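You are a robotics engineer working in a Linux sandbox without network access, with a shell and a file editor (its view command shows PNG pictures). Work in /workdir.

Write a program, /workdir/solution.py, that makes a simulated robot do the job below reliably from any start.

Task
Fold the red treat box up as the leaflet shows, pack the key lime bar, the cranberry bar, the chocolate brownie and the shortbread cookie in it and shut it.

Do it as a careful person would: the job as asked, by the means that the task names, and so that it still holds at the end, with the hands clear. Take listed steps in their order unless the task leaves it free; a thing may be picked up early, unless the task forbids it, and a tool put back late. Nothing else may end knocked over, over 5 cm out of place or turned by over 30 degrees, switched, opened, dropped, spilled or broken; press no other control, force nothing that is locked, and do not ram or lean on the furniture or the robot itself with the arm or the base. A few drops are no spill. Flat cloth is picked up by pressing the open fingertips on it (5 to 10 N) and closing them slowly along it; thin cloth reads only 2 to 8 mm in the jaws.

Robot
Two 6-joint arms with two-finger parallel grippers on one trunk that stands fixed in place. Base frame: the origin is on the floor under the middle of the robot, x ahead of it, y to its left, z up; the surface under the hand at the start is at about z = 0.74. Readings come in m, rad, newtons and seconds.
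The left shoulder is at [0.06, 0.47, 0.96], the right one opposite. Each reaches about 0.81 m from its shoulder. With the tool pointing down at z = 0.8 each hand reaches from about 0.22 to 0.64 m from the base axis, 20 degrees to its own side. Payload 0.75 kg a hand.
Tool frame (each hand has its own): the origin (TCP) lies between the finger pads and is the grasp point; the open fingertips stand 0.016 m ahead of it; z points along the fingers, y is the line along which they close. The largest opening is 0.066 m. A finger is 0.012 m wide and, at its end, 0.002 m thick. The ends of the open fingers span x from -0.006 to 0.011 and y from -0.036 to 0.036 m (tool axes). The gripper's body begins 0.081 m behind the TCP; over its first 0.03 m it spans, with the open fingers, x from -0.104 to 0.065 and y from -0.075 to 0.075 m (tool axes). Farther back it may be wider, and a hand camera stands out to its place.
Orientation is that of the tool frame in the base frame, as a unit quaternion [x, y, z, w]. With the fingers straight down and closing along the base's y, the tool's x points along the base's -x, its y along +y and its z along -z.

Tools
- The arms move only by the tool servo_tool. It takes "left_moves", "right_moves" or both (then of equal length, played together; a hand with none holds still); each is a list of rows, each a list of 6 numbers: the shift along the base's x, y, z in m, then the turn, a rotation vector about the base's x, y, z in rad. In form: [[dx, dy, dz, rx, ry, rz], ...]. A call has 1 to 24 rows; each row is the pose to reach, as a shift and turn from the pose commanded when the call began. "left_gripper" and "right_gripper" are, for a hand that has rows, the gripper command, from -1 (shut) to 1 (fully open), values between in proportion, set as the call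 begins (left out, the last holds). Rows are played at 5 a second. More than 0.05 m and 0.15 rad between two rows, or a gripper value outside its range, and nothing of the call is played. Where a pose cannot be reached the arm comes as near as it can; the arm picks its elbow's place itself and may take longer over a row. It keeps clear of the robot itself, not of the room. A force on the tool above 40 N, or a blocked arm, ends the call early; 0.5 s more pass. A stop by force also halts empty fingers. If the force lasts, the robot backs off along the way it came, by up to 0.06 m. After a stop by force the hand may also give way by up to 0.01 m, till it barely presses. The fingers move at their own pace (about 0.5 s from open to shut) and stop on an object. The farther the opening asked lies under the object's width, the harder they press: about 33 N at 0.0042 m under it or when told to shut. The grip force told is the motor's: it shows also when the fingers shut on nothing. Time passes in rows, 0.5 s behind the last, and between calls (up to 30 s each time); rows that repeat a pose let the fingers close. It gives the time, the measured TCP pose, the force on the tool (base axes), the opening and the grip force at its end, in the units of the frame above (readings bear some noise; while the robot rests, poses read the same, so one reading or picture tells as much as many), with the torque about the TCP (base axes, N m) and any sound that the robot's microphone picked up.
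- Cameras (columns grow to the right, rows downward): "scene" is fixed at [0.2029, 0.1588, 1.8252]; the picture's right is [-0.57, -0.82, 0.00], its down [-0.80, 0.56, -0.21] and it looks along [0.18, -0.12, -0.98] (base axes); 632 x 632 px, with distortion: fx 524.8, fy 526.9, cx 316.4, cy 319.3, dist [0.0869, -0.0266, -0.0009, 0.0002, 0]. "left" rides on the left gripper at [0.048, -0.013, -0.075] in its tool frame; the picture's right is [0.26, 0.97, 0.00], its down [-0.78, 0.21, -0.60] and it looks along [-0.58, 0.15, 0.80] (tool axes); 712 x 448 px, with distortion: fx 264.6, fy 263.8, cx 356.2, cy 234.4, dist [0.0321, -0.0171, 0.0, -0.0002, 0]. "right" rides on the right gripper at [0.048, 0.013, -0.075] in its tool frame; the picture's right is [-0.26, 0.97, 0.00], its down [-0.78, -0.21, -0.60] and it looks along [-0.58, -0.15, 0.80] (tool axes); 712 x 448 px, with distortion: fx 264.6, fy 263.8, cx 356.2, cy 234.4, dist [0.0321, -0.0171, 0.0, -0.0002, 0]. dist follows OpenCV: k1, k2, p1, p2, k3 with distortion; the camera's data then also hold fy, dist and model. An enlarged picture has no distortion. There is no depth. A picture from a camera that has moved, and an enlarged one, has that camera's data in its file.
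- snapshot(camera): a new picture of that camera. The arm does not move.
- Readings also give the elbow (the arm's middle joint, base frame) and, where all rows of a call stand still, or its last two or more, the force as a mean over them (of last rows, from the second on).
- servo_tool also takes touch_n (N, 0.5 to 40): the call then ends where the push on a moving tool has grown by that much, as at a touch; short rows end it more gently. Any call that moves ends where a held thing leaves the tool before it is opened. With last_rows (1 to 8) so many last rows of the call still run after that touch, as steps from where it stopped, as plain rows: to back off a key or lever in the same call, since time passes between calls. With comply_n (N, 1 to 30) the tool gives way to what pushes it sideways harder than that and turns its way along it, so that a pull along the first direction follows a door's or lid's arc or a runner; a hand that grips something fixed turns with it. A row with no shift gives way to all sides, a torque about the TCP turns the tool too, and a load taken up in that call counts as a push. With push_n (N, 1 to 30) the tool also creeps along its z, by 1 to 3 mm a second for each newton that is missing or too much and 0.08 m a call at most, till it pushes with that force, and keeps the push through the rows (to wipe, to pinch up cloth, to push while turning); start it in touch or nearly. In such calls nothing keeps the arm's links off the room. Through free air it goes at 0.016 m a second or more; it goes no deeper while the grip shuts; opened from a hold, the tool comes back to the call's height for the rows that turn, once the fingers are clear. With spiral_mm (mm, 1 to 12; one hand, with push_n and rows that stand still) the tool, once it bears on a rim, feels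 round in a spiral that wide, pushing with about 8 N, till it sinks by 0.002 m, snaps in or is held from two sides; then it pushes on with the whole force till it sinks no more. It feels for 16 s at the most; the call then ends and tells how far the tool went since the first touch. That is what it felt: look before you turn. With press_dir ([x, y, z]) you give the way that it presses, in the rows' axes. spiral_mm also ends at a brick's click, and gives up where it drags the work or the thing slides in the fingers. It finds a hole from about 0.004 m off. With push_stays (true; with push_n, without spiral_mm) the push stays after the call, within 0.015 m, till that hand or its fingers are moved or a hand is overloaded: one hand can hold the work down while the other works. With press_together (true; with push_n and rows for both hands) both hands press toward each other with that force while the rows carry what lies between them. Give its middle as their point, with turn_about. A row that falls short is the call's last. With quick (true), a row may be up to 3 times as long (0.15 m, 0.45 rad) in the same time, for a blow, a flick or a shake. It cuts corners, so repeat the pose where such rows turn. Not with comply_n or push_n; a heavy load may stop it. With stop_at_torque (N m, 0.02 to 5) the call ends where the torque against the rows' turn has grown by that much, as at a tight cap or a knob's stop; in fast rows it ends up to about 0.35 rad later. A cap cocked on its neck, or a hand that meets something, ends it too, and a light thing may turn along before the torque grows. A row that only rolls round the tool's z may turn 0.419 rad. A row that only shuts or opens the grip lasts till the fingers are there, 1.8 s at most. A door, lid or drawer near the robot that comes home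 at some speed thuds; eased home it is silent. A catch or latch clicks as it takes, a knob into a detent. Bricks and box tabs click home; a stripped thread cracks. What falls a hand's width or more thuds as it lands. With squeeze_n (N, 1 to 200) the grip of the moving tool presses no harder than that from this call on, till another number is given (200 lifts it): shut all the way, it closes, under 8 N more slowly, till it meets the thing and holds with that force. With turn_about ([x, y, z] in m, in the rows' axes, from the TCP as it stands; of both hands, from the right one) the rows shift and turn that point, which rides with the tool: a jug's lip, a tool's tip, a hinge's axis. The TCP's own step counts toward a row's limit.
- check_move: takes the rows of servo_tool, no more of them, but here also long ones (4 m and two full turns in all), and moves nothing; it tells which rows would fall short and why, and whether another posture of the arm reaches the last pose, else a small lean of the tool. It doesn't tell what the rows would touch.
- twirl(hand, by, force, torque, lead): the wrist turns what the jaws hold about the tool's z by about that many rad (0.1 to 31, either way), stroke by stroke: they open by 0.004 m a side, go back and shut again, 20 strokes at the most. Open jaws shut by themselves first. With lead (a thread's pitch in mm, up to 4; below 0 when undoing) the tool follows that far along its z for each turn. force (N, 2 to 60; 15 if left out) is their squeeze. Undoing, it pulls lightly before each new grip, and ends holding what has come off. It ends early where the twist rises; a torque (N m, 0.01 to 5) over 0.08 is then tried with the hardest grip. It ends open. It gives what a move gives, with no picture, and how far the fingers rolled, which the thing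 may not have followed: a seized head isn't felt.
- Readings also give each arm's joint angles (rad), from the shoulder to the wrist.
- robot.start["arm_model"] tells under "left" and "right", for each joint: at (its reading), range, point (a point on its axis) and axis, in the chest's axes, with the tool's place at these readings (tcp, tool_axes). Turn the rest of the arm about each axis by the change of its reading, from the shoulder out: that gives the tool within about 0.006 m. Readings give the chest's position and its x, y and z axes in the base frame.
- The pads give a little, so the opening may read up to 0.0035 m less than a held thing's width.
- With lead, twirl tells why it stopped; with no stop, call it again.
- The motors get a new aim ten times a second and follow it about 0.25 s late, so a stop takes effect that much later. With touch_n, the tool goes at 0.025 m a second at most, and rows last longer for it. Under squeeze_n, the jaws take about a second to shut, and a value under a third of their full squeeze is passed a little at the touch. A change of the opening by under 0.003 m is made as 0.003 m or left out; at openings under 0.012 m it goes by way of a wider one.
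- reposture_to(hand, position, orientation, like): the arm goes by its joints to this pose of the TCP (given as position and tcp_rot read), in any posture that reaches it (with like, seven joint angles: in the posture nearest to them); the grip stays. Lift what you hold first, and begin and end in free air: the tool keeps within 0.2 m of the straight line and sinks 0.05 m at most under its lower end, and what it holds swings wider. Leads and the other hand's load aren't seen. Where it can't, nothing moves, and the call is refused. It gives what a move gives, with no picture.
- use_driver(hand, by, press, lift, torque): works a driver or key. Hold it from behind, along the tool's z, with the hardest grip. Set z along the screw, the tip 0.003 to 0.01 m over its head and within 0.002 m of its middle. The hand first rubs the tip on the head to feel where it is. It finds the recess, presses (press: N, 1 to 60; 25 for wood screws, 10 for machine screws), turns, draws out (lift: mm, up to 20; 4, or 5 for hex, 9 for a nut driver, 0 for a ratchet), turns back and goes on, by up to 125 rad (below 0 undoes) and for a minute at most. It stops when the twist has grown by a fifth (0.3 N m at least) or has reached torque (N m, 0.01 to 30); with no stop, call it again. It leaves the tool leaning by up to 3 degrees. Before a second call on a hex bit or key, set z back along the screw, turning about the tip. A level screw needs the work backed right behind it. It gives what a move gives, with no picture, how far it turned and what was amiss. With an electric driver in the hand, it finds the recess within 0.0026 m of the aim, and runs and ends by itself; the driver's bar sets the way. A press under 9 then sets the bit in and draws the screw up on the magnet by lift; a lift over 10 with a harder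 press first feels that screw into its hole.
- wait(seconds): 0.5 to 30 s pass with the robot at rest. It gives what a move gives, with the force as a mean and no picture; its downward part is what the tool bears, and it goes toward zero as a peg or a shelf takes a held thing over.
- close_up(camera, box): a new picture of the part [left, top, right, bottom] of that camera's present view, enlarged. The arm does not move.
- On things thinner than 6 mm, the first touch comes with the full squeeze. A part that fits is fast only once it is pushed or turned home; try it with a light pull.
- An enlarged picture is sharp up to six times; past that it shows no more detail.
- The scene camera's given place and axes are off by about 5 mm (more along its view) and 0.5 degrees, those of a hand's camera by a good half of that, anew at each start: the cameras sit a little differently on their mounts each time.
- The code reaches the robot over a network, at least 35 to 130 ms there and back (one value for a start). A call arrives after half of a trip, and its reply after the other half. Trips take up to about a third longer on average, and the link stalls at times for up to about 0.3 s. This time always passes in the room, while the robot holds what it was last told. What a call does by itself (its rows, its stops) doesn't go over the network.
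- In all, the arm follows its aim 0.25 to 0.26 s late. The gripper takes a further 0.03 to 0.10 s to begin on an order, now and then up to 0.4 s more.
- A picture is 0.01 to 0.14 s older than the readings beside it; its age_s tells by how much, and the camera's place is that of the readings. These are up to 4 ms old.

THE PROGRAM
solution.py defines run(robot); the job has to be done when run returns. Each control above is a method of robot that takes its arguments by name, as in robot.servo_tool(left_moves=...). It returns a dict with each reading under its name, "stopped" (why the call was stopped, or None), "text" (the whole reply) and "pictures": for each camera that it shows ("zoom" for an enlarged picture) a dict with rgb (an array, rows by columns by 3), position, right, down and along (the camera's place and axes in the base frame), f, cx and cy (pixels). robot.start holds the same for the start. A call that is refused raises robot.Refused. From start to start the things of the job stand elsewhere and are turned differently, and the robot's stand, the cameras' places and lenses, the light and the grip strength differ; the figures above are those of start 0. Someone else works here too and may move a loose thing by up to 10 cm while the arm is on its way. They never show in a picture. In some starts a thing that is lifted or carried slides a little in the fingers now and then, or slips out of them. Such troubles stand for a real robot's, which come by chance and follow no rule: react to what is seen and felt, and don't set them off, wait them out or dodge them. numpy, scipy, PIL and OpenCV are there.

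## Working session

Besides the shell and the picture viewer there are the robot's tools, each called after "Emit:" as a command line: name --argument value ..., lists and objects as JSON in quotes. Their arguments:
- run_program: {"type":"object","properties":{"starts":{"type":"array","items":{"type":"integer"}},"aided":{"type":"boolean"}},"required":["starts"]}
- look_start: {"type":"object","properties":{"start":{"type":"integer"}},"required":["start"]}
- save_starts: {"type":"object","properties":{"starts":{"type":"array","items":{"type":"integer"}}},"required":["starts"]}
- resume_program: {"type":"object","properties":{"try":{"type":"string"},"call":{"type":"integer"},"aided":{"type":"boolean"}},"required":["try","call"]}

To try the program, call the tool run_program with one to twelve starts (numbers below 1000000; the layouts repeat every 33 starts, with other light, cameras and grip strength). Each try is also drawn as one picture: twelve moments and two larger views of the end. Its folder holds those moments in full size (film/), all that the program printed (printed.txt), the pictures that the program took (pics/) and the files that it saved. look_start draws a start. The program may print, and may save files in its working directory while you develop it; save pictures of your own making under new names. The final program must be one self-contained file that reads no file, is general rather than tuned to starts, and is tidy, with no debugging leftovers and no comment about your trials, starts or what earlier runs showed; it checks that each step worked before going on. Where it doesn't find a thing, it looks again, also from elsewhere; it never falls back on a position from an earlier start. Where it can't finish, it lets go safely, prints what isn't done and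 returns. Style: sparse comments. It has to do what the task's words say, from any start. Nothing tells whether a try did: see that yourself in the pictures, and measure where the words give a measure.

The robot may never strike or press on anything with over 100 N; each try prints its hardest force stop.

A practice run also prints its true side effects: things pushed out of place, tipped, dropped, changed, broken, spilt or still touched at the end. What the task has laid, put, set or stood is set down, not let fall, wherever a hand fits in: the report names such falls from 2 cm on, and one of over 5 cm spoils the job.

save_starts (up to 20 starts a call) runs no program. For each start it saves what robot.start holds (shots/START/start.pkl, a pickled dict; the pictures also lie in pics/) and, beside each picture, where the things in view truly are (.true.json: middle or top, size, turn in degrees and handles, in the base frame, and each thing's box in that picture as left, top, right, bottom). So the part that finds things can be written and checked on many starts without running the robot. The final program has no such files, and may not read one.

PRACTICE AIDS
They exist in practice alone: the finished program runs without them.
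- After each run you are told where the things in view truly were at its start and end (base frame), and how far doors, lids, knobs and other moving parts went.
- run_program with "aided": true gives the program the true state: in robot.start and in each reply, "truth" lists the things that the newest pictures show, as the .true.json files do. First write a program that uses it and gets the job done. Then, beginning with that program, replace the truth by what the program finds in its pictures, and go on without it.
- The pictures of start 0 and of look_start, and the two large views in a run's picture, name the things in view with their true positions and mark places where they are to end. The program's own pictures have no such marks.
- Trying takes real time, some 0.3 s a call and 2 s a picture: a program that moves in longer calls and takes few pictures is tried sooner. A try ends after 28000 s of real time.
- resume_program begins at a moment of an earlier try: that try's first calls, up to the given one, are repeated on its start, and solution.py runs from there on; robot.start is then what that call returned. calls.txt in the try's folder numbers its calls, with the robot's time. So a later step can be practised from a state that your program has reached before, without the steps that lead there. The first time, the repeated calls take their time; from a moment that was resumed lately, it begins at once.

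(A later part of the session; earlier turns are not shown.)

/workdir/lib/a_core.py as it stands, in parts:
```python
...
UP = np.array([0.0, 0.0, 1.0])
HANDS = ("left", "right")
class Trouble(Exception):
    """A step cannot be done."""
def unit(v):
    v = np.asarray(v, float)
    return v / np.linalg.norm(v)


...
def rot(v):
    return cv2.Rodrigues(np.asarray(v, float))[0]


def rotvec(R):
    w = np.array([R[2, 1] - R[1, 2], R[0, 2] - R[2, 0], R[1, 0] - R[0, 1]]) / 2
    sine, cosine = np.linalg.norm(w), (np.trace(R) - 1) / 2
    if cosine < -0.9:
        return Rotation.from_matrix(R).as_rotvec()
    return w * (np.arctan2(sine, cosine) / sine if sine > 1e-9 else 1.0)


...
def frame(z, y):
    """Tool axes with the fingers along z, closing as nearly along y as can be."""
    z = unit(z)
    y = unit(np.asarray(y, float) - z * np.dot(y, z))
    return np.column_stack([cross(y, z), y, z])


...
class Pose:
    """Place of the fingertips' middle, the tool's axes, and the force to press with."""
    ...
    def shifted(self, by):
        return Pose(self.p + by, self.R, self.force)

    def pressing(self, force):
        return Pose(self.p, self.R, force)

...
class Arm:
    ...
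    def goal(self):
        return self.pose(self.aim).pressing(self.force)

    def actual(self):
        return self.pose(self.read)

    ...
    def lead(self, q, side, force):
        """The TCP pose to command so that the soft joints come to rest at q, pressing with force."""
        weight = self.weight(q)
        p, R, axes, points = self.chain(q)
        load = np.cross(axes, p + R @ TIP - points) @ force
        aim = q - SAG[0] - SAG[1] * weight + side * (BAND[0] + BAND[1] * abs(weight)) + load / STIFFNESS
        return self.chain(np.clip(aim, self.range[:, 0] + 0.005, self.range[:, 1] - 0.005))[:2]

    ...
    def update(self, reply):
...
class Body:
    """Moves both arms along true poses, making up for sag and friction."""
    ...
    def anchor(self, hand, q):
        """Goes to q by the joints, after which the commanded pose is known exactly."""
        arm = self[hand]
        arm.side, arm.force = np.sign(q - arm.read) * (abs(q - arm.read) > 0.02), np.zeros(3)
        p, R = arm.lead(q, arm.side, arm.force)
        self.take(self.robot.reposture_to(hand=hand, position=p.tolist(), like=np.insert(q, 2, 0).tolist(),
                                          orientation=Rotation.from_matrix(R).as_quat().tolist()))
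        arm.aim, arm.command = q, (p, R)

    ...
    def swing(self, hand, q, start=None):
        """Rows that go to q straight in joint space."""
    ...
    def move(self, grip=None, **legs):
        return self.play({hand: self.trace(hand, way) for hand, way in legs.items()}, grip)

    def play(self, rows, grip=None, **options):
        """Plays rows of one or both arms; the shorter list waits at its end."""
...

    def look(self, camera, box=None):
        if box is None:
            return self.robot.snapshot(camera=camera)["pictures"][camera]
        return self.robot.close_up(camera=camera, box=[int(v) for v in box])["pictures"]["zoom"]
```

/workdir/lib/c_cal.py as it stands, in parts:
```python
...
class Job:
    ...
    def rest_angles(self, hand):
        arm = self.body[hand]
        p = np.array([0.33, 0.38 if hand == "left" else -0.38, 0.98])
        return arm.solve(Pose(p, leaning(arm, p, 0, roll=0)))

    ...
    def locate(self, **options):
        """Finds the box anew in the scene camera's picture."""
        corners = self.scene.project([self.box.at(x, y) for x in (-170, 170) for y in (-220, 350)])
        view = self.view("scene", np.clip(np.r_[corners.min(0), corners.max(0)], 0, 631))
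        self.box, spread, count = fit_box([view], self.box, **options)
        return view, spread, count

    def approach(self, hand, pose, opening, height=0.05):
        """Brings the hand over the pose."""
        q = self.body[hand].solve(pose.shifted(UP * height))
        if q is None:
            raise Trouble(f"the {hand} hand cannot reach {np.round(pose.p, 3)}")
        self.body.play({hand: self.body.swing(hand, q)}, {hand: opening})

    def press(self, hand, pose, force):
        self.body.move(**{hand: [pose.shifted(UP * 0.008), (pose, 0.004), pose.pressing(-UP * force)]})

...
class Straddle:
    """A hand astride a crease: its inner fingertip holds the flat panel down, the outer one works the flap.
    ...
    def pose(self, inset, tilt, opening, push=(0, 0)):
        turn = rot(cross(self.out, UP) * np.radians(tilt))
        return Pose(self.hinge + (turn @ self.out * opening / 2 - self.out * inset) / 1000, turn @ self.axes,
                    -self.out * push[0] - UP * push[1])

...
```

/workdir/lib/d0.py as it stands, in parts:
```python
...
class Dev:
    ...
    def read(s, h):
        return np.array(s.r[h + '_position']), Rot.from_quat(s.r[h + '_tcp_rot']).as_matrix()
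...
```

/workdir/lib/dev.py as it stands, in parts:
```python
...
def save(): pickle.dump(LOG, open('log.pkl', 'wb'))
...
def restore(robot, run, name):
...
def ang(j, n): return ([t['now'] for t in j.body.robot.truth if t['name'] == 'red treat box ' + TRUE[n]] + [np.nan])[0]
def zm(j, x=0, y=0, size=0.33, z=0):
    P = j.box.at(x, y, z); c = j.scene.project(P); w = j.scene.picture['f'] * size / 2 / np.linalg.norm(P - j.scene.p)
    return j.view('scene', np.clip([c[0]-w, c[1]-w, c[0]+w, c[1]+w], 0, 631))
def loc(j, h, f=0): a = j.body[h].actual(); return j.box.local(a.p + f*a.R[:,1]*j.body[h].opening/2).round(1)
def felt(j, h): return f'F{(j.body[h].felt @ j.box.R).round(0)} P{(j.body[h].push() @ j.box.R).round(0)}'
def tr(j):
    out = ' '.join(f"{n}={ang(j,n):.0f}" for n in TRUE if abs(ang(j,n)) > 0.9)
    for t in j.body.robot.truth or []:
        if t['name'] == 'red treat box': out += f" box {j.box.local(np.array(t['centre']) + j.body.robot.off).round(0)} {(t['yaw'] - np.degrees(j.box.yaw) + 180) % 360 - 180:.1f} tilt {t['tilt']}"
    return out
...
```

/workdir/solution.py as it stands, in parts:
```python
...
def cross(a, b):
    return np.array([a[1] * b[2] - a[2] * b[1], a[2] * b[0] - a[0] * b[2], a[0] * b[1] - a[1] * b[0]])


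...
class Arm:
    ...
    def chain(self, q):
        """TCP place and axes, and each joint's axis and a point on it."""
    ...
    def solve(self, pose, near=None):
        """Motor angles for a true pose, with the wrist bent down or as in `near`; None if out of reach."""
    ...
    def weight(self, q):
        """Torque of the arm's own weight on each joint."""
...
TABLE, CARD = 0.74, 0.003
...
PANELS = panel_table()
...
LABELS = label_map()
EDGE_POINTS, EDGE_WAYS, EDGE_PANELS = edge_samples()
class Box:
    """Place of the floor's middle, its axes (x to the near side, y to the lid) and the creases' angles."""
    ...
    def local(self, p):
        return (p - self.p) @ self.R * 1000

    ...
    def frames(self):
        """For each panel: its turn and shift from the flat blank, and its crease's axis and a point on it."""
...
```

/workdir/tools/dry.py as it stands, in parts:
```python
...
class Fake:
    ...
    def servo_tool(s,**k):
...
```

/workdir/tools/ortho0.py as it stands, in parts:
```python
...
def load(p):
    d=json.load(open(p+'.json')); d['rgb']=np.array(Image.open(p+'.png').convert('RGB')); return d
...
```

```bash
cd /workdir; python3 - <<'E'
import pickle,numpy as np
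st=pickle.load(open('runs/021_start18/log.pkl','rb'))
for n,k,r in st:
    if 'clock' in r and 104<r['clock']<123:
        t=[l for l in r['text'].split('\n') if not l.startswith(('left_','right_','chest','clock','truth'))]
        print(r['clock'], n, r['stopped'], str(t)[:300], r['left_position'], r['left_force'], r.get('left_mean force'))
print([k for k in st[17][2]])
E
sed -n 40,62p runs/021_start18/calls.txt | cut -c1-150
```

```text
104.3 wait None [] [0.5277, 0.1557, 0.7583] [-3.8, 2.4, 19.8] [-3.36, 1.92, 19.62]
106.6 servo_tool None ["left joints allow a turn about the tool's z of: [2.269, -3.84]"] [0.513, 0.1557, 0.7714] [8.8, -3.1, 13.5] None
107.8 servo_tool None ["left hand out of reach, approached as far as the arm can: row 1 (row 1: the arm can't take that pose from this posture; short by 0.0 m and 0.087 rad)", "left joints allow a turn about the tool's z of: [2.269, -3.84]"] [0.5149, 0.156, 0.7737] [-0.5, -0.1, 1.4] [-0.3, -0.39, 1.51]
109.2 servo_tool None ["left joints allow a turn about the tool's z of: [1.92, -4.189]"] [0.5241, 0.1593, 0.761] [-13.3, 8.6, 26.5] None
114.9 servo_tool None ["left joints allow a turn about the tool's z of: [1.92, -4.189]"] [0.5227, 0.1578, 0.7603] [-3.5, 2.1, 28.0] [-7.25, 4.22, 28.05]
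116.0 wait None [] [0.5228, 0.1578, 0.7604] [-3.6, 2.6, 29.4] [-3.52, 2.69, 28.03]
119.3 servo_tool None ["left joints allow a turn about the tool's z of: [4.363, -1.745]"] [0.4959, 0.1542, 0.7706] [6.3, -2.2, 15.8] None
120.4 servo_tool None ["left joints allow a turn about the tool's z of: [4.363, -1.745]"] [0.4997, 0.1554, 0.7762] [5.6, 1.4, 19.5] [5.42, 0.21, 18.88]
122.7 servo_tool None ["left joints allow a turn about the tool's z of: [1.92, -4.189]"] [0.529, 0.1579, 0.7616] [-6.1, 2.3, 22.3] None
['stopped', 'text', 'clock', 'left_position', 'left_tcp_rot', 'left_force', 'left_mean force', 'left_wrist_torque', 'left_gripper_width', 'left_grip_force', 'left_joint angles', 'left_elbow', 'right_position', 'right_tcp_rot', 'right_force', 'right_mean force', 'right_wrist_torque', 'right_gripper_width', 'right_grip_force', 'right_joint angles', 'right_elbow', 'chest position', 'chest axes', 'truth', 'pictures']
40 71.7 s servo_tool
41 74.2 s servo_tool
42 76.0 s servo_tool
43 77.5 s servo_tool
44 79.4 s servo_tool
45 81.8 s servo_tool
46 82.0 s close_up
47 84.6 s servo_tool
48 86.4 s servo_tool
49 87.5 s servo_tool
50 89.3 s servo_tool
51 91.8 s servo_tool
52 91.9 s close_up
53 94.9 s servo_tool
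54 97.0 s servo_tool
55 97.1 s close_up
56 103.2 s servo_tool
57 104.3 s wait
58 106.6 s servo_tool
59 107.8 s servo_tool
60 109.2 s servo_tool
61 114.9 s servo_tool
62 116.0 s wait
```

```bash
cd /workdir; cat > exp/e12.py <<'E'
def run(robot):
    def T(r): return [l[:170] for l in r['text'].split('\n') if not l.startswith(('left_','right_','chest','clock','truth','left joints allow'))], r.get('left_force'), r.get('left_joint angles')
    Z = [0.0]*6
    print('chk0', T(robot.check_move(left_moves=[Z])))
    print('chk00', T(robot.check_move(left_moves=[Z, Z, Z])))
    print('chk1', T(robot.check_move(left_moves=[[0,0,0.001,0,0,0]])))
    print('chk2', T(robot.check_move(left_moves=[[0,0,0,0,0.1,0]])))
    print('chk3', T(robot.check_move(left_moves=[[0,0,0,0,-0.1,0]])))
    print('zero', T(robot.servo_tool(left_moves=[Z])))
    print('chk0', T(robot.check_move(left_moves=[Z])))
    print('open', T(robot.servo_tool(left_moves=[Z], left_gripper=1)))
E
./mk exp/e12.py; grep -n "servo_tool\|wait" runs/020_start18/calls.txt | sed -n 44,56p; grep -l "out of reach" runs/*/printed.txt; python3 - <<'E'
import pickle,glob
for f in sorted(glob.glob('/workdir/runs/*/log.pkl')):
    try: st=pickle.load(open(f,'rb'))
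    except Exception as e: continue
    for e in st:
        r=e[-1]
        if isinstance(r,dict) and 'out of reach' in r.get('text',''):
            l=[l for l in r['text'].split('\n') if 'out of reach' in l][0]; h=l.split()[0]
            print(f.split('/')[-2], r['clock'], l[-110:], r[h+'_joint angles'])
E
```

```text
018_start18 140.5 ar as the arm can: row 1 (row 1: the arm can't take that pose from this posture; short by 0.0 m and 0.052 rad) [0.625, 0.752, 0.0, 1.499, 0.339, 0.63, -0.963]
021_start18 107.8 ar as the arm can: row 1 (row 1: the arm can't take that pose from this posture; short by 0.0 m and 0.087 rad) [0.618, 0.698, 0.0, 1.604, -0.103, 0.368, -0.799]
021_start18 133.5  as the arm can: row 2 (row 2: the arm can't take that pose from this posture; short by 0.004 m and 0.035 rad) [0.674, 0.667, 0.0, 1.773, -0.976, 0.152, 0.086]
```

Emit:
resume_program --try "runs/021_start18" --call 58

```text
start 18: the program ran to its end; ended at 110 s after 8 calls; force stops 0; side effects: treat box is still touched; picture: runs/022_start18/film.png
truly, at the start (base frame, m): red treat box middle [0.424, 0.149, 0.741], turned -175.0 degrees; key lime bar middle [0.431, 0.468, 0.749], turned -144.0 degrees; red treat box inside top [0.424, 0.148, 0.743], turned -175.0 degrees; cranberry bar middle [0.326, 0.401, 0.749], turned -169.0 degrees; chocolate brownie middle [0.588, 0.349, 0.749], turned 123.0 degrees; shortbread cookie middle [0.48, -0.237, 0.749], turned 94.0 degrees; red treat box right back ear middle [0.323, 0.035, 0.741], turned to 0.0 degrees (shut 90.0, open 0.0); red treat box right lid wing middle [0.342, -0.068, 0.741], turned to 0.0 degrees (shut 90.0, open 0.0); red treat box inner wall middle [0.41, 0.309, 0.741], turned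 to 0.0 degrees (shut 90.0, open 0.0); red treat box wall top middle [0.412, 0.282, 0.741], turned to -0.0 degrees (shut 90.0, open 0.0); red treat box right side middle [0.314, 0.14, 0.741], turned to 0.0 degrees (shut 90.0, open 0.0); red treat box front wall middle [0.415, 0.255, 0.741], turned to -0.0 degrees (shut 90.0, open 0.0); red treat box back wall middle [0.433, 0.044, 0.741], turned to -0.0 degrees (shut 90.0, open 0.0); red treat box lid middle [0.442, -0.056, 0.741], turned to 0.0 degrees (shut 90.0, open 0.0); red treat box left front ear middle [0.525, 0.266, 0.741], turned to -0.0 degrees (shut 90.0, open 0.0); red treat box right front ear middle [0.304, 0.247, 0.741], turned to -0.0 degrees (shut 90.0, open 0.0)
truly, at the end (base frame, m): red treat box middle [0.414, 0.128, 0.741], turned -173.0 degrees; key lime bar middle [0.431, 0.468, 0.749], turned -144.0 degrees; red treat box inside top [0.414, 0.126, 0.743], turned -173.0 degrees; cranberry bar middle [0.326, 0.401, 0.749], turned -169.0 degrees; chocolate brownie middle [0.588, 0.349, 0.749], turned 123.0 degrees; shortbread cookie middle [0.48, -0.237, 0.749], turned 94.0 degrees; red treat box left side middle [0.524, 0.141, 0.746], turned to 9.8 degrees (shut 90.0, open 0.0); red treat box left front ear middle [0.511, 0.248, 0.746], turned to 0.0 degrees (shut 90.0, open 0.0); red treat box left back ear middle [0.536, 0.037, 0.746], turned to 0.2 degrees (shut 90.0, open 0.0); red treat box front wall middle [0.402, 0.233, 0.742], turned to 0.1 degrees (shut 90.0, open 0.0); red treat box wall top middle [0.398, 0.26, 0.742], turned to 0.0 degrees (shut 90.0, open 0.0); red treat box back wall middle [0.427, 0.023, 0.742], turned to 0.0 degrees (shut 90.0, open 0.0); red treat box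 inner wall middle [0.395, 0.287, 0.742], turned to 0.0 degrees (shut 90.0, open 0.0); red treat box right side middle [0.304, 0.114, 0.742], turned to 0.1 degrees (shut 90.0, open 0.0); leaflet middle [0.729, 0.072, 0.873], turned -87.0 degrees; red treat box left lid wing middle [0.539, -0.068, 0.742], turned to 0.0 degrees (shut 90.0, open 0.0)
truly, parts that move: red treat box right back ear turns from 90 (shut) to 0 (open) degrees: 0 at the start, 0 to 0.1 on the way, 0.1 at the end; red treat box right lid wing turns from 90 (shut) to 0 (open) degrees: 0 at the start, 0 to 0 on the way, 0 at the end; red treat box inner wall turns from 90 (shut) to 0 (open) degrees: 0 at the start, 0 to 0 on the way, 0 at the end; red treat box wall top turns from 90 (shut) to 0 (open) degrees: -0 at the start, -0 to -0 on the way, 0 at the end; red treat box right side turns from 90 (shut) to 0 (open) degrees: 0 at the start, 0 to 0.1 on the way, 0.1 at the end; red treat box front wall turns from 90 (shut) to 0 (open) degrees: -0 at the start, -0 to 0.2 on the way, 0.1 at the end; red treat box back wall turns from 90 (shut) to 0 (open) degrees: -0 at the start, -0 to -0 on the way, 0 at the end; red treat box lid turns from 90 (shut) to 0 (open) degrees: 0 at the start, 0 to 0 on the way, 0 at the end
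chk0 (['every row is in reach'], None, None)
chk00 (['every row is in reach'], None, None)
chk1 (['every row is in reach'], None, None)
chk2 (['every row is in reach'], None, None)
chk3 (['every row is in reach'], None, None)
zero ([], [10.5, -4.2, 12.6], [0.62, 0.7, 0.0, 1.607, -0.101, 0.37, -0.81])
chk0 (['every row is in reach'], None, None)
open (["left hand out of reach, approached as far as the arm can: row 1 (row 1: the arm can't take that pose from this posture; short by 0.0 m and 0.087 rad)"], [0.7, -0.2, 2.2], [0.616, 0.696, 0.0, 1.607, -0.101, 0.361, -0.806])
```

```bash
cd /workdir; cat > tools/cmdest.py <<'E'
import sys,pickle,os,io,contextlib,numpy as np
np.set_printoptions(precision=3,suppress=True,linewidth=200)
def collect(run):
    log=pickle.load(open(f'/workdir/runs/{run}/log.pkl','rb')); G={}; exec(compile(open(f'/workdir/runs/{run}/solution.py').read(),'s','exec'),G); out=[]
    class Fake:
        Refused=RuntimeError; start=log[0][2]; i=0
        def __getattr__(s,n):
            def call(**k): s.i+=1; return log[s.i][2]
            return call
    old=G['Body'].take
    def take(b,r):
        old(b,r)
        for h in ('left','right'):
            a=b[h]; p,R=a.command; rg=a.range; a.range=rg+[-1,1]; o,sh=a.offsets,a.shift; a.offsets,a.shift=o*0,sh*0; qc=a.solve(G['Pose'](p+R@G['TIP'],R),a.aim); a.range,a.offsets,a.shift=rg,o,sh
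            if qc is None: continue
            P,_,ax,pts=a.chain(a.read); F=np.array(r.get(h+'_mean force',r[h+'_force'])); T=np.array(r[h+'_wrist_torque'])
            tau=np.cross(ax,P-pts)@F+ax@T
            out.append(dict(t=r['clock'],h=h,q=a.read,qc=qc,tau=tau,g=a.weight(a.read),arm=a,cmd=(p,R),meas=a.measured,mean=h+'_mean force' in r,G=G))
    G['Body'].take=take; os.chdir('/tmp')
    with contextlib.redirect_stdout(io.StringIO()):
        try: G['run'](Fake())
        except Exception as e: pass
    return out
if __name__=='__main__':
    D=[]
    for run,tmax in (('015_start18',999),('015_start2',999),('016_start18',60),('017_start18',80),('020_start18',999),('021_start18',107)):
        d=[x for x in collect(run) if 8<x['t']<tmax]; seen=set()
        for x in d:
            k=(x['h'],tuple(x['q'].round(3)))
            if k not in seen: seen.add(k); D.append(x)
    print(len(D))
    for j in range(6):
        A=np.array([[1,x['g'][j],x['tau'][j]] for x in D]); y=np.array([(x['q']-x['qc'])[j] for x in D]); c=np.linalg.lstsq(A,y,rcond=None)[0]
        print(j,(c*1000).round(2),'K',round(1/c[2],1),'rms mrad',round((A@c-y).std()*1000,2))
E
python3 tools/cmdest.py
```

```text
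150
0 [-0.95  0.    8.26] K 121.1 rms mrad 4.88
1 [17.01 -0.41  3.44] K 290.9 rms mrad 8.41
2 [-3.04  3.4   3.78] K 264.3 rms mrad 4.3
3 [ 0.18 23.69  6.72] K 148.9 rms mrad 5.31
4 [-0.91  7.28 -0.12] K -8221.2 rms mrad 5.03
5 [-2.66 48.15 56.47] K 17.7 rms mrad 6.25
```

```bash
cd /workdir; cat > exp/e12.py <<'E'
def run(robot):
    j = restore(robot, '021_start18', 'placed'); b = j.body; h = 'left'; A = b[h]; name = 'far side'
    def T(): return ''.join(l[-28:] for l in b.reply['text'].split('\n') if 'out of reach' in l)
    try:
        for mode in ('open', 'small', 'soft', 'relax'):
            s = Straddle(j, h, name, -20, 5); sg = np.sign(s.axes[:,1] @ s.out); d = 60 - s.width
            def P(tag): print(tag, f't {b.reply["clock"]} w {A.opening*1000:.1f} g {b.reply[h+"_grip_force"]}', loc(j,h,-sg), (A.felt @ j.box.R).round(0), ang(j,name), T())
            j.approach(h, s.pose(d, -2.5, 66), 0.066); b.anchor(h, A.aim); j.press(h, s.pose(d, -2.5, 66), 18); zm(j, -60)
            b.play({h: [(A.aim, A.force)]*4}, {h: 0.05}, squeeze_n=12); P('--' + mode); w = A.opening*1000
            b.move(**{h: [(s.pose(d, t, w, (3, 20)), 0.006) for t in (0, 6)]}); P('tilt')
            before = A.command, A.measured, A.read
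            if mode == 'open': b.play({}, {h: 0.066})
            if mode == 'small': b.play({}, {h: A.opening + 0.001})
            if mode == 'soft':
                b.play({h: [(A.aim, A.force)]*4}, squeeze_n=1); P('soft')
                b.play({}, {h: 0.066})
            if mode == 'relax':
                A.side = np.zeros(6); A.aim = A.read; b.play({h: [(A.read, np.zeros(3))]*2}); P('relaxed'); before = A.command, A.measured, A.read
                b.play({}, {h: 0.066})
            P('let go'); after = A.measured, A.read
            b.play({}, {h: 0.066}); P('wide')
            g = A.goal(); b.move(left=[Pose(g.p + UP*0.04, g.R), Pose(g.p + [-0.02, 0.02, 0.07], rot([0.1,0.1,0.1]) @ g.R)])
            p, R = A.lead(A.read, A.side, np.zeros(3)); dp, dR = p - A.command[0], rotvec(R @ A.command[1].T)
            (cp, cR), (mp, mR), q = before; lp, lR = A.lead(q, np.zeros(6), np.zeros(3))
            print('  offset', (dp*1000).round(1), (dR*1000).round(0), '| meas-cmd', ((mp-cp)*1000).round(1), (rotvec(mR @ cR.T)*1000).round(0), '| lead-cmd', ((lp-cp)*1000).round(1), (rotvec(lR @ cR.T)*1000).round(0))
            b.anchor(h, j.rest_angles(h)); j.locate(); print(tr(j), j.box.p)
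    finally: save()
E
./mk exp/e12.py; python3 tools/dry.py 18 2>&1 | tail -1 | cut -c1-200
```

```text
DRY done 61
```

Emit:
resume_program --try "runs/021_start18" --call 52 --aided true

```text
start 18: the program ran to its end; ended at 172 s after 46 calls; force stops 0; side effects: none; picture: runs/023_start18/film.png
truly, at the start (base frame, m): red treat box middle [0.424, 0.149, 0.741], turned -175.0 degrees; key lime bar middle [0.431, 0.468, 0.749], turned -144.0 degrees; red treat box inside top [0.424, 0.148, 0.743], turned -175.0 degrees; cranberry bar middle [0.326, 0.401, 0.749], turned -169.0 degrees; chocolate brownie middle [0.588, 0.349, 0.749], turned 123.0 degrees; shortbread cookie middle [0.48, -0.237, 0.749], turned 94.0 degrees; red treat box right back ear middle [0.323, 0.035, 0.741], turned to 0.0 degrees (shut 90.0, open 0.0); red treat box right lid wing middle [0.342, -0.068, 0.741], turned to 0.0 degrees (shut 90.0, open 0.0); red treat box inner wall middle [0.41, 0.309, 0.741], turned to 0.0 degrees (shut 90.0, open 0.0); red treat box wall top middle [0.412, 0.282, 0.741], turned to -0.0 degrees (shut 90.0, open 0.0); red treat box right side middle [0.314, 0.14, 0.741], turned to 0.0 degrees (shut 90.0, open 0.0); red treat box front wall middle [0.415, 0.255, 0.741], turned to -0.0 degrees (shut 90.0, open 0.0); red treat box back wall middle [0.433, 0.044, 0.741], turned to -0.0 degrees (shut 90.0, open 0.0); red treat box lid middle [0.442, -0.056, 0.741], turned to 0.0 degrees (shut 90.0, open 0.0); red treat box left front ear middle [0.525, 0.266, 0.741], turned to -0.0 degrees (shut 90.0, open 0.0); red treat box right front ear middle [0.304, 0.247, 0.741], turned to -0.0 degrees (shut 90.0, open 0.0)
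truly, at the end (base frame, m): red treat box middle [0.389, 0.126, 0.741], turned -167.0 degrees; key lime bar middle [0.431, 0.468, 0.749], turned -144.0 degrees; red treat box inside top [0.39, 0.124, 0.743], turned -167.0 degrees; cranberry bar middle [0.326, 0.401, 0.749], turned -169.0 degrees; chocolate brownie middle [0.588, 0.349, 0.749], turned 123.0 degrees; shortbread cookie middle [0.48, -0.237, 0.749], turned 94.0 degrees; red treat box inner wall middle [0.354, 0.282, 0.742], turned to -0.0 degrees (shut 90.0, open 0.0); red treat box wall top middle [0.36, 0.255, 0.742], turned to -0.0 degrees (shut 90.0, open 0.0); red treat box front wall middle [0.366, 0.229, 0.742], turned to 0.1 degrees (shut 90.0, open 0.0); red treat box left front ear middle [0.473, 0.255, 0.742], turned to 0.2 degrees (shut 90.0, open 0.0); red treat box right front ear middle [0.258, 0.206, 0.742], turned to 0.2 degrees (shut 90.0, open 0.0); red treat box lid flap middle [0.456, -0.169, 0.741], turned to 0.0 degrees (shut 90.0, open 0.0); red treat box left side middle [0.497, 0.15, 0.742], turned to 0.4 degrees (shut 90.0, open 0.0); red treat box right side middle [0.281, 0.101, 0.742], turned to 0.2 degrees (shut 90.0, open 0.0); red treat box right lid wing middle [0.337, -0.101, 0.742], turned to 0.0 degrees (shut 90.0, open 0.0); flashlight battery middle [0.546, 0.68, 0.889], turned -90.0 degrees
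truly, parts that move: red treat box right back ear turns from 90 (shut) to 0 (open) degrees: 0 at the start, 0 to 0.1 on the way, 0.1 at the end; red treat box right lid wing turns from 90 (shut) to 0 (open) degrees: 0 at the start, 0 to 0 on the way, 0 at the end; red treat box inner wall turns from 90 (shut) to 0 (open) degrees: 0 at the start, 0 to 0 on the way, -0 at the end; red treat box wall top turns from 90 (shut) to 0 (open) degrees: -0 at the start, -0 to -0 on the way, -0 at the end; red treat box right side turns from 90 (shut) to 0 (open) degrees: 0 at the start, 0 to 0.2 on the way, 0.2 at the end; red treat box front wall turns from 90 (shut) to 0 (open) degrees: -0 at the start, -0 to 0.2 on the way, 0.1 at the end; red treat box back wall turns from 90 (shut) to 0 (open) degrees: -0 at the start, -0 to -0 on the way, 0 at the end; red treat box lid turns from 90 (shut) to 0 (open) degrees: 0 at the start, 0 to 0 on the way, 0 at the end
--open t 103.8 w 57.5 g 9.7 [-78.5 -21.1   1.4] [ 4. -4. 20.] 0.2 
tilt t 105.2 w 55.6 g 9.3 [-74.6 -23.4   1.6] [-12.   5.  12.] 9.7 
let go t 107.0 w 65.9 g 0.1 [-70.2 -23.3   2.1] [-1.  1. -0.] 0.3 short by 0.0 m and 0.07 rad)
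wide t 107.9 w 65.9 g 0.1 [-70.2 -23.3   2.1] [-1.  1.  0.] 0.3 
  offset [ 1.2 -1.3  1.6] [-31. -61.  13.] | meas-cmd [15.2  4.2 10.2] [-18. -28.  16.] | lead-cmd [21.5 -0.3 25.6] [-37. -54.  17.]
 box [0. 0. 0.] 0.1 tilt 0 [0.4128 0.1289 0.74  ]
--small t 123.9 w 59.4 g 9.7 [-78.9 -21.4   1.3] [ 3. -3. 20.] 0.2 
tilt t 125.1 w 57.5 g 9.5 [-74.7 -23.7   1.6] [-12.   7.  12.] 9.7 
let go t 126.6 w 58.9 g 0.0 [-74.5 -23.6   1.9] [-1.  2.  0.] 0.1 short by 0.0 m and 0.07 rad)
wide t 127.5 w 65.9 g 0.0 [-72.  -23.4   1.9] [-2.  2.  1.] 0.1 
  offset [ 0.5 -0.   0.6] [-27. -61.  13.] | meas-cmd [15.2  4.4  9.6] [-18. -25.  15.] | lead-cmd [21.4 -0.1 24.4] [-38. -51.  17.]
 box [ 0. -0.  1.] 0.1 tilt 0 [0.4039 0.1282 0.74  ]
--soft t 143.5 w 58.6 g 9.4 [-80.  -21.6   1.2] [-10.   8.  20.] 0.1 
tilt t 144.9 w 56.4 g 9.5 [-75.9 -23.9   1.7] [-11.   5.  12.] 9.4 
soft t 146.3 w 56.4 g 3.6 [-75.9 -23.9   1.7] [-11.   6.  12.] 9.5 
let go t 148.0 w 65.9 g 0.0 [-72.4 -23.9   1.8] [-2.  2.  0.] 0.0 short by 0.0 m and 0.07 rad)
wide t 148.8 w 65.9 g 0.1 [-72.4 -23.9   1.9] [ 1. -0.  0.] 0.0 
  offset [ 0.5 -0.4 -0.3] [-26. -56.  10.] | meas-cmd [16.2  4.6  9.3] [-15. -24.  17.] | lead-cmd [22.3  0.1 23.5] [-34. -50.  18.]
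 box [0. 0. 0.] 0.2 tilt 0 [0.396  0.1277 0.74  ]
--relax t 164.6 w 60.2 g 9.6 [-76.8 -20.7   1.3] [ 2. -2. 19.] 0.0 
tilt t 165.9 w 58.1 g 9.3 [-73.2 -23.4   1.5] [-10.   6.  12.] 9.3 
relaxed t 166.9 w 49.7 g 0.0 [-77.4 -23.3   2.3] [-1.  1. -1.] -0.1 
let go t 167.9 w 65.6 g 0.1 [-69.8 -23.1   1.9] [-0. -1. -0.] 0.4 
wide t 168.8 w 65.6 g 0.1 [-69.8 -23.    2. ] [ 0. -1. -0.] 0.4 
  offset [0.2 0.8 1.1] [ 1. -3. -1.] | meas-cmd [ -6.    4.3 -13.3] [19. 20.  1.] | lead-cmd [-0.  -0.2  0.5] [ 1. -3.  2.]
 box [ 1. -1.  0.] 0.5 tilt 0 [0.3894 0.127  0.74  ]
```

```bash
cd /workdir
cat > tools/dry2.py <<'E'
# kinematic clearance check: dry2.py "x,y,yaw" "statements using j"
import sys,pickle,os,numpy as np
from scipy.spatial import cKDTree
from scipy.spatial.transform import Rotation as Rot
G={}; exec(compile(open('/workdir/solution.py').read(),'solution.py','exec'),G); globals().update({k:v for k,v in G.items() if not k.startswith('__')})
st=pickle.load(open('/workdir/shots/18/start.pkl','rb'))
def grid(x,y,z,s=8):
    a=[np.linspace(l,h,max(2,int((h-l)/s)+1)) for l,h in (x,y,z)]; P=np.stack(np.meshgrid(*a,indexing='ij'),-1).reshape(-1,3)
    return P[np.any((P==[x[0],y[0],z[0]])|(P==[x[1],y[1],z[1]]),1)]
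def cloud(h,w):
    c=-13 if h=='left' else 13
    body=np.vstack([grid((-16,22),(-76,76),(-98,-71)),grid((45,64),(c-12,c+12),(-92,-72),6),grid((20,50),(c-3,c+3),(-92,-84)),grid((-110,-62),(-23,23),(-137,-92)),grid((-62,-25),(-23,23),(-137,-110)),grid((-28,35),(-35,35),(-215,-98),12)])
    F=[]
    for z in np.linspace(16.5,-71,20):
        xl,xh=np.interp(-z,[-16.5,48,71],[0,-25,-20]),np.interp(-z,[-16.5,38,50,71],[9,22,30,22]); yi,yo=max(0,8-z)*0.087,np.interp(-z,[-16.5,35,55],[2,23,26])
        F+=[[x,s*(w*500+y),z] for s in (1,-1) for x in np.linspace(xl,xh,5) for y in (yi,(yi+yo)/2,yo)]
    return body/1000,np.array(F)/1000
def boxcloud(box):
    out=[]
    for i,(R,t,_,_) in enumerate(box.frames().values()):
        ij=np.argwhere(LABELS[::16,::16]==i)[:,::-1]*16/4000-[0.15,0.25]; P=np.vstack([np.c_[ij,np.full(len(ij),0.0015)],EDGE_POINTS[EDGE_PANELS==i]]); out.append(P@R.T+t)
    return np.vstack(out)
class Fake:
    Refused=RuntimeError; start=st; w={'left':0.066,'right':0.066}; t=0; truth=[]; n=0; off=np.zeros(3)
    def reply(s):
        r=dict(st,clock=s.t,stopped=None,text='')
        for h,a in j.body.arms.items():
            p,R=a.chain(a.aim)[:2]; r[h+'_position']=list(p); r[h+'_tcp_rot']=list(Rot.from_matrix(R).as_quat()); r[h+'_joint angles']=list(np.insert(a.aim,2,0)); r[h+'_gripper_width']=s.w[h]
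        return r
    def reposture_to(s,hand,like,**k): j.body[hand].aim=np.delete(like,2); s.t+=1; return s.reply()
    def servo_tool(s,**k): s.t+=0.6+0.2*max(len(v) for n,v in k.items() if 'moves' in n); return s.reply()
    def wait(s,seconds): s.t+=seconds; return s.reply()
    def snapshot(s,camera): return dict(pictures={camera:st['pictures'][camera]})
    def close_up(s,camera,box): return dict(pictures={'zoom':st['pictures'][camera]})
f=Fake(); j=Job(f); x,y,yaw=eval(sys.argv[1]); j.box=Box([x,y,0.74],rot(UP*np.radians(yaw)))
for h in HANDS: j.body[h].aim=j.body[h].read=j.rest_angles(h)
G['DRY']=True
Job.locate=lambda s,*a,**k:(None,np.zeros(9),999)
M={}; play0=Body.play
def note(k,v,info=''):
    if k not in M or v<M[k][0]: M[k]=(v,info)
def play(b,rows,grip=None,**o):
    for h,w in (grip or {}).items(): f.w[h]=G.get('DRYW',lambda h,w,o:w)(h,w,o)
    tag=sys._getframe(1); names=[]
    while tag and len(names)<4:
        if tag.f_code.co_name not in ('move','<module>','go'): names.append(f'{tag.f_code.co_name}:{tag.f_lineno}')
        tag=tag.f_back
    tag='<'.join(names[:2]); T=cKDTree(boxcloud(j.box)); C={h:cloud(h,f.w[h]) for h in HANDS}
    for i in range(max([len(r) for r in rows.values()]+[0])):
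        W={}
        for h in HANDS:
            a=b[h]; q=rows[h][min(i,len(rows[h])-1)][0] if h in rows else a.aim; p,R,_,pts=a.chain(q); body,fin=(c@R.T+p for c in C[h])
            fore=pts[2]+(pts[3]-pts[2])*np.linspace(0,1,16)[:,None]; W[h]=np.vstack([body,fin]),fore
            if h in rows:
                note('table',body[:,2].min()-0.74,tag); note('box',T.query(body)[0].min(),tag); A=np.vstack([body,fin])
                note('leaflet',(0.60+0.55*(A[:,2]-0.74)-A[:,0]).min(),tag); note('q4',abs(q[4])/1000*57.3,tag); note('lim',np.minimum(q-a.range[:,0],a.range[:,1]-q).min()/1000*57.3,tag)
                note('reach',0.6059-np.linalg.norm(pts[3]-pts[0]),tag); low=A[A[:,2]<0.86]; note('platform',(low[:,0].min() if len(low) else 1)-0.2,tag)
                prev=rows[h][min(i,len(rows[h])-1)-1][0] if 0<i else a.aim; note('-dq',-abs(q-prev).max()*57.3/1000,tag)
        (A,fa),(B,fb)=W['left'],W['right']; tb=cKDTree(B)
        note('hands',min(tb.query(A)[0].min(),tb.query(fa)[0].min()-0.035,cKDTree(A).query(fb)[0].min()-0.035),tag)
    return play0(b,rows,grip,**o)
Body.play=play; os.chdir('/tmp')
for stmt in sys.argv[2:]:
    M.clear(); t0=f.t
    try: exec(stmt)
    except Trouble as e: print('TROUBLE',e)
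    lim=dict(table=25,box=15,leaflet=20,q4=15,lim=8,reach=12,platform=20,hands=30); lim['-dq']=-17
    print(stmt[:50],f'{f.t-t0:.0f}s',' '.join(f"{k}={v*1000:.0f}"+(f'[{i}]' if v*1000<lim[k] else '') for k,(v,i) in M.items()))
E
python3 - <<'E'
s=open('/workdir/lib/c_cal.py').read()
s=s[:s.index("    def approach(")]
s+='''    def tool(self, lean_x, lean_y, camera):
        """Tool axes with the fingers slanted along the box's x and y (degrees), the hand camera on that side."""
        fingers = self.box.way(*np.tan(np.radians([lean_x, lean_y])), -1)
        return frame(fingers, cross(fingers, self.box.way(*camera)))

    def approach(self, height=0.05, **targets):
        """Brings each hand, with its opening, over its pose."""
        angles = {hand: self.body[hand].solve(pose.shifted(UP * height)) for hand, (pose, _) in targets.items()}
        if any(q is None for q in angles.values()):
            raise Trouble("a place is out of reach")
        self.body.play({hand: self.body.swing(hand, q) for hand, q in angles.items()},
                       {hand: opening for hand, (_, opening) in targets.items()})

    def press(self, force, **poses):
        self.body.move(**{hand: [pose.shifted(UP * 0.008), (pose, 0.004), pose.pressing(-UP * force)]
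                          for hand, pose in poses.items()})

    def lift(self, *hands, height=0.07):
        """Eases off where the hands are, and raises them."""
        spots = {hand: Pose(self.body[hand].actual().p, self.body[hand].goal().R) for hand in hands}
        self.body.move(**{hand: [here, (here.shifted(UP * 0.008), 0.004), here.shifted(UP * height)]
                          for hand, here in spots.items()})

    def rest(self, *hands):
        self.body.play({hand: self.body.swing(hand, self.rest_angles(hand)) for hand in hands})
        for hand in hands:
            self.body.anchor(hand, self.rest_angles(hand))

    def drag_box(self, goal):
        """Slides the box to its goal under both hands' fingertips."""
        spots = {"left": (self.box.at(0, -105, 2), self.tool(-15, 15, (0, -1))),
                 "right": (self.box.at(0, 150, 2), self.tool(-15, -25, (0, 1)))}
        spots = {hand: Pose(*spot) for hand, spot in spots.items()}
        self.approach(**{hand: (pose, 0) for hand, pose in spots.items()})
        self.press(9, **spots)
        turn, rows = rotvec(goal.R @ self.box.R.T), {hand: [] for hand in HANDS}
        count = 2 + int((np.linalg.norm(goal.p - self.box.p) + 0.15 * np.linalg.norm(turn)) / 0.007)
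        for hand, pose in spots.items():
            points = [self.box.p + (goal.p - self.box.p) * part + rot(turn * part) @ (pose.p - self.box.p)
                      for part in np.linspace(0, 1, count + 1)]
            rows[hand] = [Pose(b, pose.R, unit(b - a + UP * 1e-5) * 3.5 - UP * 9) for a, b in zip(points, points[1:])]
        self.body.move(**rows)
        self.lift(*HANDS)
        self.rest(*HANDS)
        self.box = Box(goal.p, goal.R, self.box.angles)
        self.locate(reaches=(40, 24, 12, 6, 4, 3, 3), shift=0.03)

    def hold(self, hand, x, y, force, lean=35):
        """Pins the box to the table with shut fingers."""
        way = 1 if hand == "left" else -1
        pose = Pose(self.box.at(x, y, 2), self.tool(0, way * lean, (0, -way)))
        self.approach(height=0.07, **{hand: (pose, 0)})
        self.press(force, **{hand: pose})

    def prise(self, hand, crease, axes):
        """Gives a flat flap a first set: one fingertip pins the card behind the crease, the other squeezes the
        flap's edge, and the hand tilts about the first. Tells whether the edge came along."""
        arm = self.body[hand]

        def astride(inner, tilt, opening, force=(0, 0, 0)):
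            turn = crease.turn(tilt)
            return Pose(inner + turn @ crease.out * opening / 2, turn @ axes, force)

        start = astride(crease.at(crease.width - 0.059, 0.001), -2.5, 0.066)
        self.approach(**{hand: (start, 0.066)})
        self.press(20, **{hand: start})
        self.body.play({hand: [(arm.aim, arm.force)] * 4}, {hand: 0.045}, squeeze_n=11)
        opening, here = arm.opening, arm.actual()
        inner = here.p - crease.out * opening / 2
        inner[2] = TABLE + 0.0025
        force = -crease.out * 3 - UP * 21
        self.body.move(**{hand: [(astride(inner, tilt, opening - 0.002, force), 0.006) for tilt in (0, 8, 16, 23)]})
        self.body.wait(2)
        held = arm.opening > opening - 0.008 > 0.042
        SAY('prise', self, hand, crease, opening)
        self.body.move(**{hand: [(astride(inner, tilt, opening - 0.001, -UP * 18), 0.008) for tilt in (16, 9)]})
        self.body.play({}, {hand: 0.066}, squeeze_n=200)
        self.lift(hand)
        self.rest(hand)
        return held

    def overfold(self, hand, crease, axes, angle):
        """Hooks one open finger under the prised flap, lays the flap over to this angle, and lets it back."""
        finger = crease.out - axes[:, 0] * (crease.out @ axes[:, 0])
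        slant = np.arcsin(unit(finger) @ -UP / np.linalg.norm(cross(axes[:, 0], crease.out)))
        outer = axes[:, 1] * np.sign(axes[:, 1] @ crease.out) * 0.033

        def hook(degrees, pull, squeeze):
            radial, onward = crease.turn(degrees) @ crease.out, crease.turn(degrees) @ UP
            upper = crease.turn(min(np.degrees(np.pi / 2 - slant), 1e3) if degrees < 90 - np.degrees(slant) else degrees)
            tip = crease.at(0, -CARD / 2) + radial * crease.width - onward * CARD / 2 - upper @ crease.out * 0.009
            return Pose(tip - outer, axes, onward * pull - radial * squeeze)

        start = hook(11, 0, 0)
        self.approach(**{hand: (start.shifted(crease.out * 0.007), 0.066)})
        self.body.move(**{hand: [start.shifted(crease.out * 0.007 + UP * 0.015), (start.shifted(crease.out * 0.007), 0.005),
                                 (hook(11, 0, 3), 0.004)]})
        SAY('hooked', self, hand, crease)
        pull = 0.22 / (crease.width - 0.005)
        for part in np.array_split(np.linspace(18, angle, 19), 4):
            self.body.move(**{hand: [(hook(a, pull * min(a / 40, 1), np.interp(a, [40, 80], [4, 0])), 0.008) for a in part]})
            SAY(f'arc {part[-1]:.0f}', self, hand, crease)
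        self.body.wait(7)
        SAY('dwelt', self, hand, crease)
        self.body.move(**{hand: [(hook(a, pull * max(a - 95, 0) / 70, 0), 0.012) for a in np.linspace(angle, 72, 8)[1:]]})
        self.lift(hand)


class Crease:
    """A crease of a panel that lies on the table, at one place along it."""

    def __init__(self, box, name, along):
        _, way, distance, outline = PANELS[name]
        self.name, self.out, self.width = name, box.R @ way, (outline @ way[:2]).max() - distance
        self.origin = box.p + self.out * distance + box.R @ abs(cross(way, UP)) * along / 1000 + UP * CARD

    def at(self, out, up):
        return self.origin + self.out * out + UP * up

    def turn(self, degrees):
        return rot(cross(self.out, UP) * np.radians(degrees))
'''
s=s.replace("""        finger = crease.out - axes[:, 0] * (crease.out @ axes[:, 0])
        slant = np.arcsin(unit(finger) @ -UP / np.linalg.norm(cross(axes[:, 0], crease.out)))
""","""        upright = np.degrees(np.arctan2(-axes[2, 2], -axes[:, 2] @ crease.out))
""").replace("""            upper = crease.turn(min(np.degrees(np.pi / 2 - slant), 1e3) if degrees < 90 - np.degrees(slant) else degrees)
""","""            upper = crease.turn(max(degrees, upright))
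""")
open('/workdir/lib/c_cal.py','w').write(s)
s=open('/workdir/lib/a_core.py').read()
s=s.replace('''    def look(self''','''    def wait(self, seconds):
        self.take(self.robot.wait(seconds=seconds))

    def look(self''')
s=s.replace("""        arm.side, arm.force = np.sign(q - arm.read) * (abs(q - arm.read) > 0.02), np.zeros(3)
""","""        arm.side, arm.force = np.where(abs(q - arm.read) > 0.02, np.sign(q - arm.read), arm.side), np.zeros(3)
""")
open('/workdir/lib/a_core.py','w').write(s)
s=open('/workdir/lib/dev.py').read()
s+='''
DRY = False
def SAY(tag, j, h, crease=None, *more):
    if DRY: return
    a = j.body[h]; sg = 1; name = getattr(crease, 'name', crease)
    if hasattr(crease, 'out'): sg = np.sign(a.actual().R[:,1] @ crease.out)
    if name and np.isnan(ang(j, name)):
        R, t = j.box.frames()[name][:2]; c = j.box.local(R @ np.r_[PANELS[name][3].mean(0), 0] + t); zm(j, c[0], c[1], 0.2, c[2])
    print(tag, f't{j.body.reply["clock"]:.0f} w{a.opening*1000:.1f}', loc(j,h,sg), 'e', ((a.actual().p-a.goal().p)@j.box.R*1000).round(0), 'F', (a.felt@j.box.R).round(0), ang(j,name) if name else '', *more)
'''
open('/workdir/lib/dev.py','w').write(s)
E
echo > exp/none.py; ./mk exp/none.py; python3 tools/dry2.py 0.43,0.09,150 "j.drag_box(Box([0.415,0.11,.74],rot(UP*np.pi)))" \
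 "j.prise('left',Crease(j.box,'far side',-10),j.tool(0,8,(0,-1)))" "j.prise('left',Crease(j.box,'near side',-10),j.tool(0,8,(0,-1)))" "j.hold('right',0,50,22,40)" \
 "j.overfold('left',Crease(j.box,'far side',-30),j.tool(15,28,(0,-1)),148)" "j.box.angles['far side']=87"  "j.overfold('left',Crease(j.box,'near side',-30),j.tool(-20,28,(0,-1)),148)"
```

```text
j.drag_box(Box([0.415,0.11,.74],rot(UP*np.pi))) 19s table=50 box=48 leaflet=107 q4=22 lim=27 reach=137 platform=38 -dq=-7 hands=105
j.prise('left',Crease(j.box,'far side',-10),j.tool 18s table=59 box=57 leaflet=43 q4=32 lim=10 reach=32 platform=205 -dq=-6 hands=370
j.prise('left',Crease(j.box,'near side',-10),j.too 18s table=59 box=57 leaflet=219 q4=33 lim=29 reach=141 platform=26 -dq=-5 hands=340
j.hold('right',0,50,22,40) 6s table=31 box=30 leaflet=141 q4=34 lim=14 reach=73 platform=139 -dq=-5 hands=254
j.overfold('left',Crease(j.box,'far side',-30),j.t 22s table=56 box=56 leaflet=19[overfold:727] q4=58 lim=10 reach=43 platform=183 -dq=-6 hands=28[overfold:732]
j.box.angles['far side']=87 0s 
TROUBLE the left hand cannot reach [0.309 0.14  0.767]
j.overfold('left',Crease(j.box,'near side',-30),j. 2s table=102 box=101 leaflet=138 q4=2[approach:643<overfold:726] lim=31 reach=92 platform=8[approach:643<overfold:726] -dq=-9 hands=5[approach:643<overfold:726]
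```

```bash
cd /workdir; ls runs | tail -3; sed -n '/def tool/,$p' lib/c_cal.py | head -30
```

```text
021_start18
022_start18
023_start18
    def tool(self, lean_x, lean_y, camera):
        """Tool axes with the fingers slanted along the box's x and y (degrees), the hand camera on that side."""
        fingers = self.box.way(*np.tan(np.radians([lean_x, lean_y])), -1)
        return frame(fingers, cross(fingers, self.box.way(*camera)))

    def approach(self, height=0.05, **targets):
        """Brings each hand, with its opening, over its pose."""
        angles = {hand: self.body[hand].solve(pose.shifted(UP * height)) for hand, (pose, _) in targets.items()}
        if any(q is None for q in angles.values()):
            raise Trouble("a place is out of reach")
        self.body.play({hand: self.body.swing(hand, q) for hand, q in angles.items()},
                       {hand: opening for hand, (_, opening) in targets.items()})

    def press(self, force, **poses):
        self.body.move(**{hand: [pose.shifted(UP * 0.008), (pose, 0.004), pose.pressing(-UP * force)]
                          for hand, pose in poses.items()})

    def lift(self, *hands, height=0.07):
        """Eases off where the hands are, and raises them."""
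        spots = {hand: Pose(self.body[hand].actual().p, self.body[hand].goal().R) for hand in hands}
        self.body.move(**{hand: [here, (here.shifted(UP * 0.008), 0.004), here.shifted(UP * height)]
                          for hand, here in spots.items()})

    def rest(self, *hands):
        self.body.play({hand: self.body.swing(hand, self.rest_angles(hand)) for hand in hands})
        for hand in hands:
            self.body.anchor(hand, self.rest_angles(hand))

    def drag_box(self, goal):
        """Slides the box to its goal under both hands' fingertips."""
```

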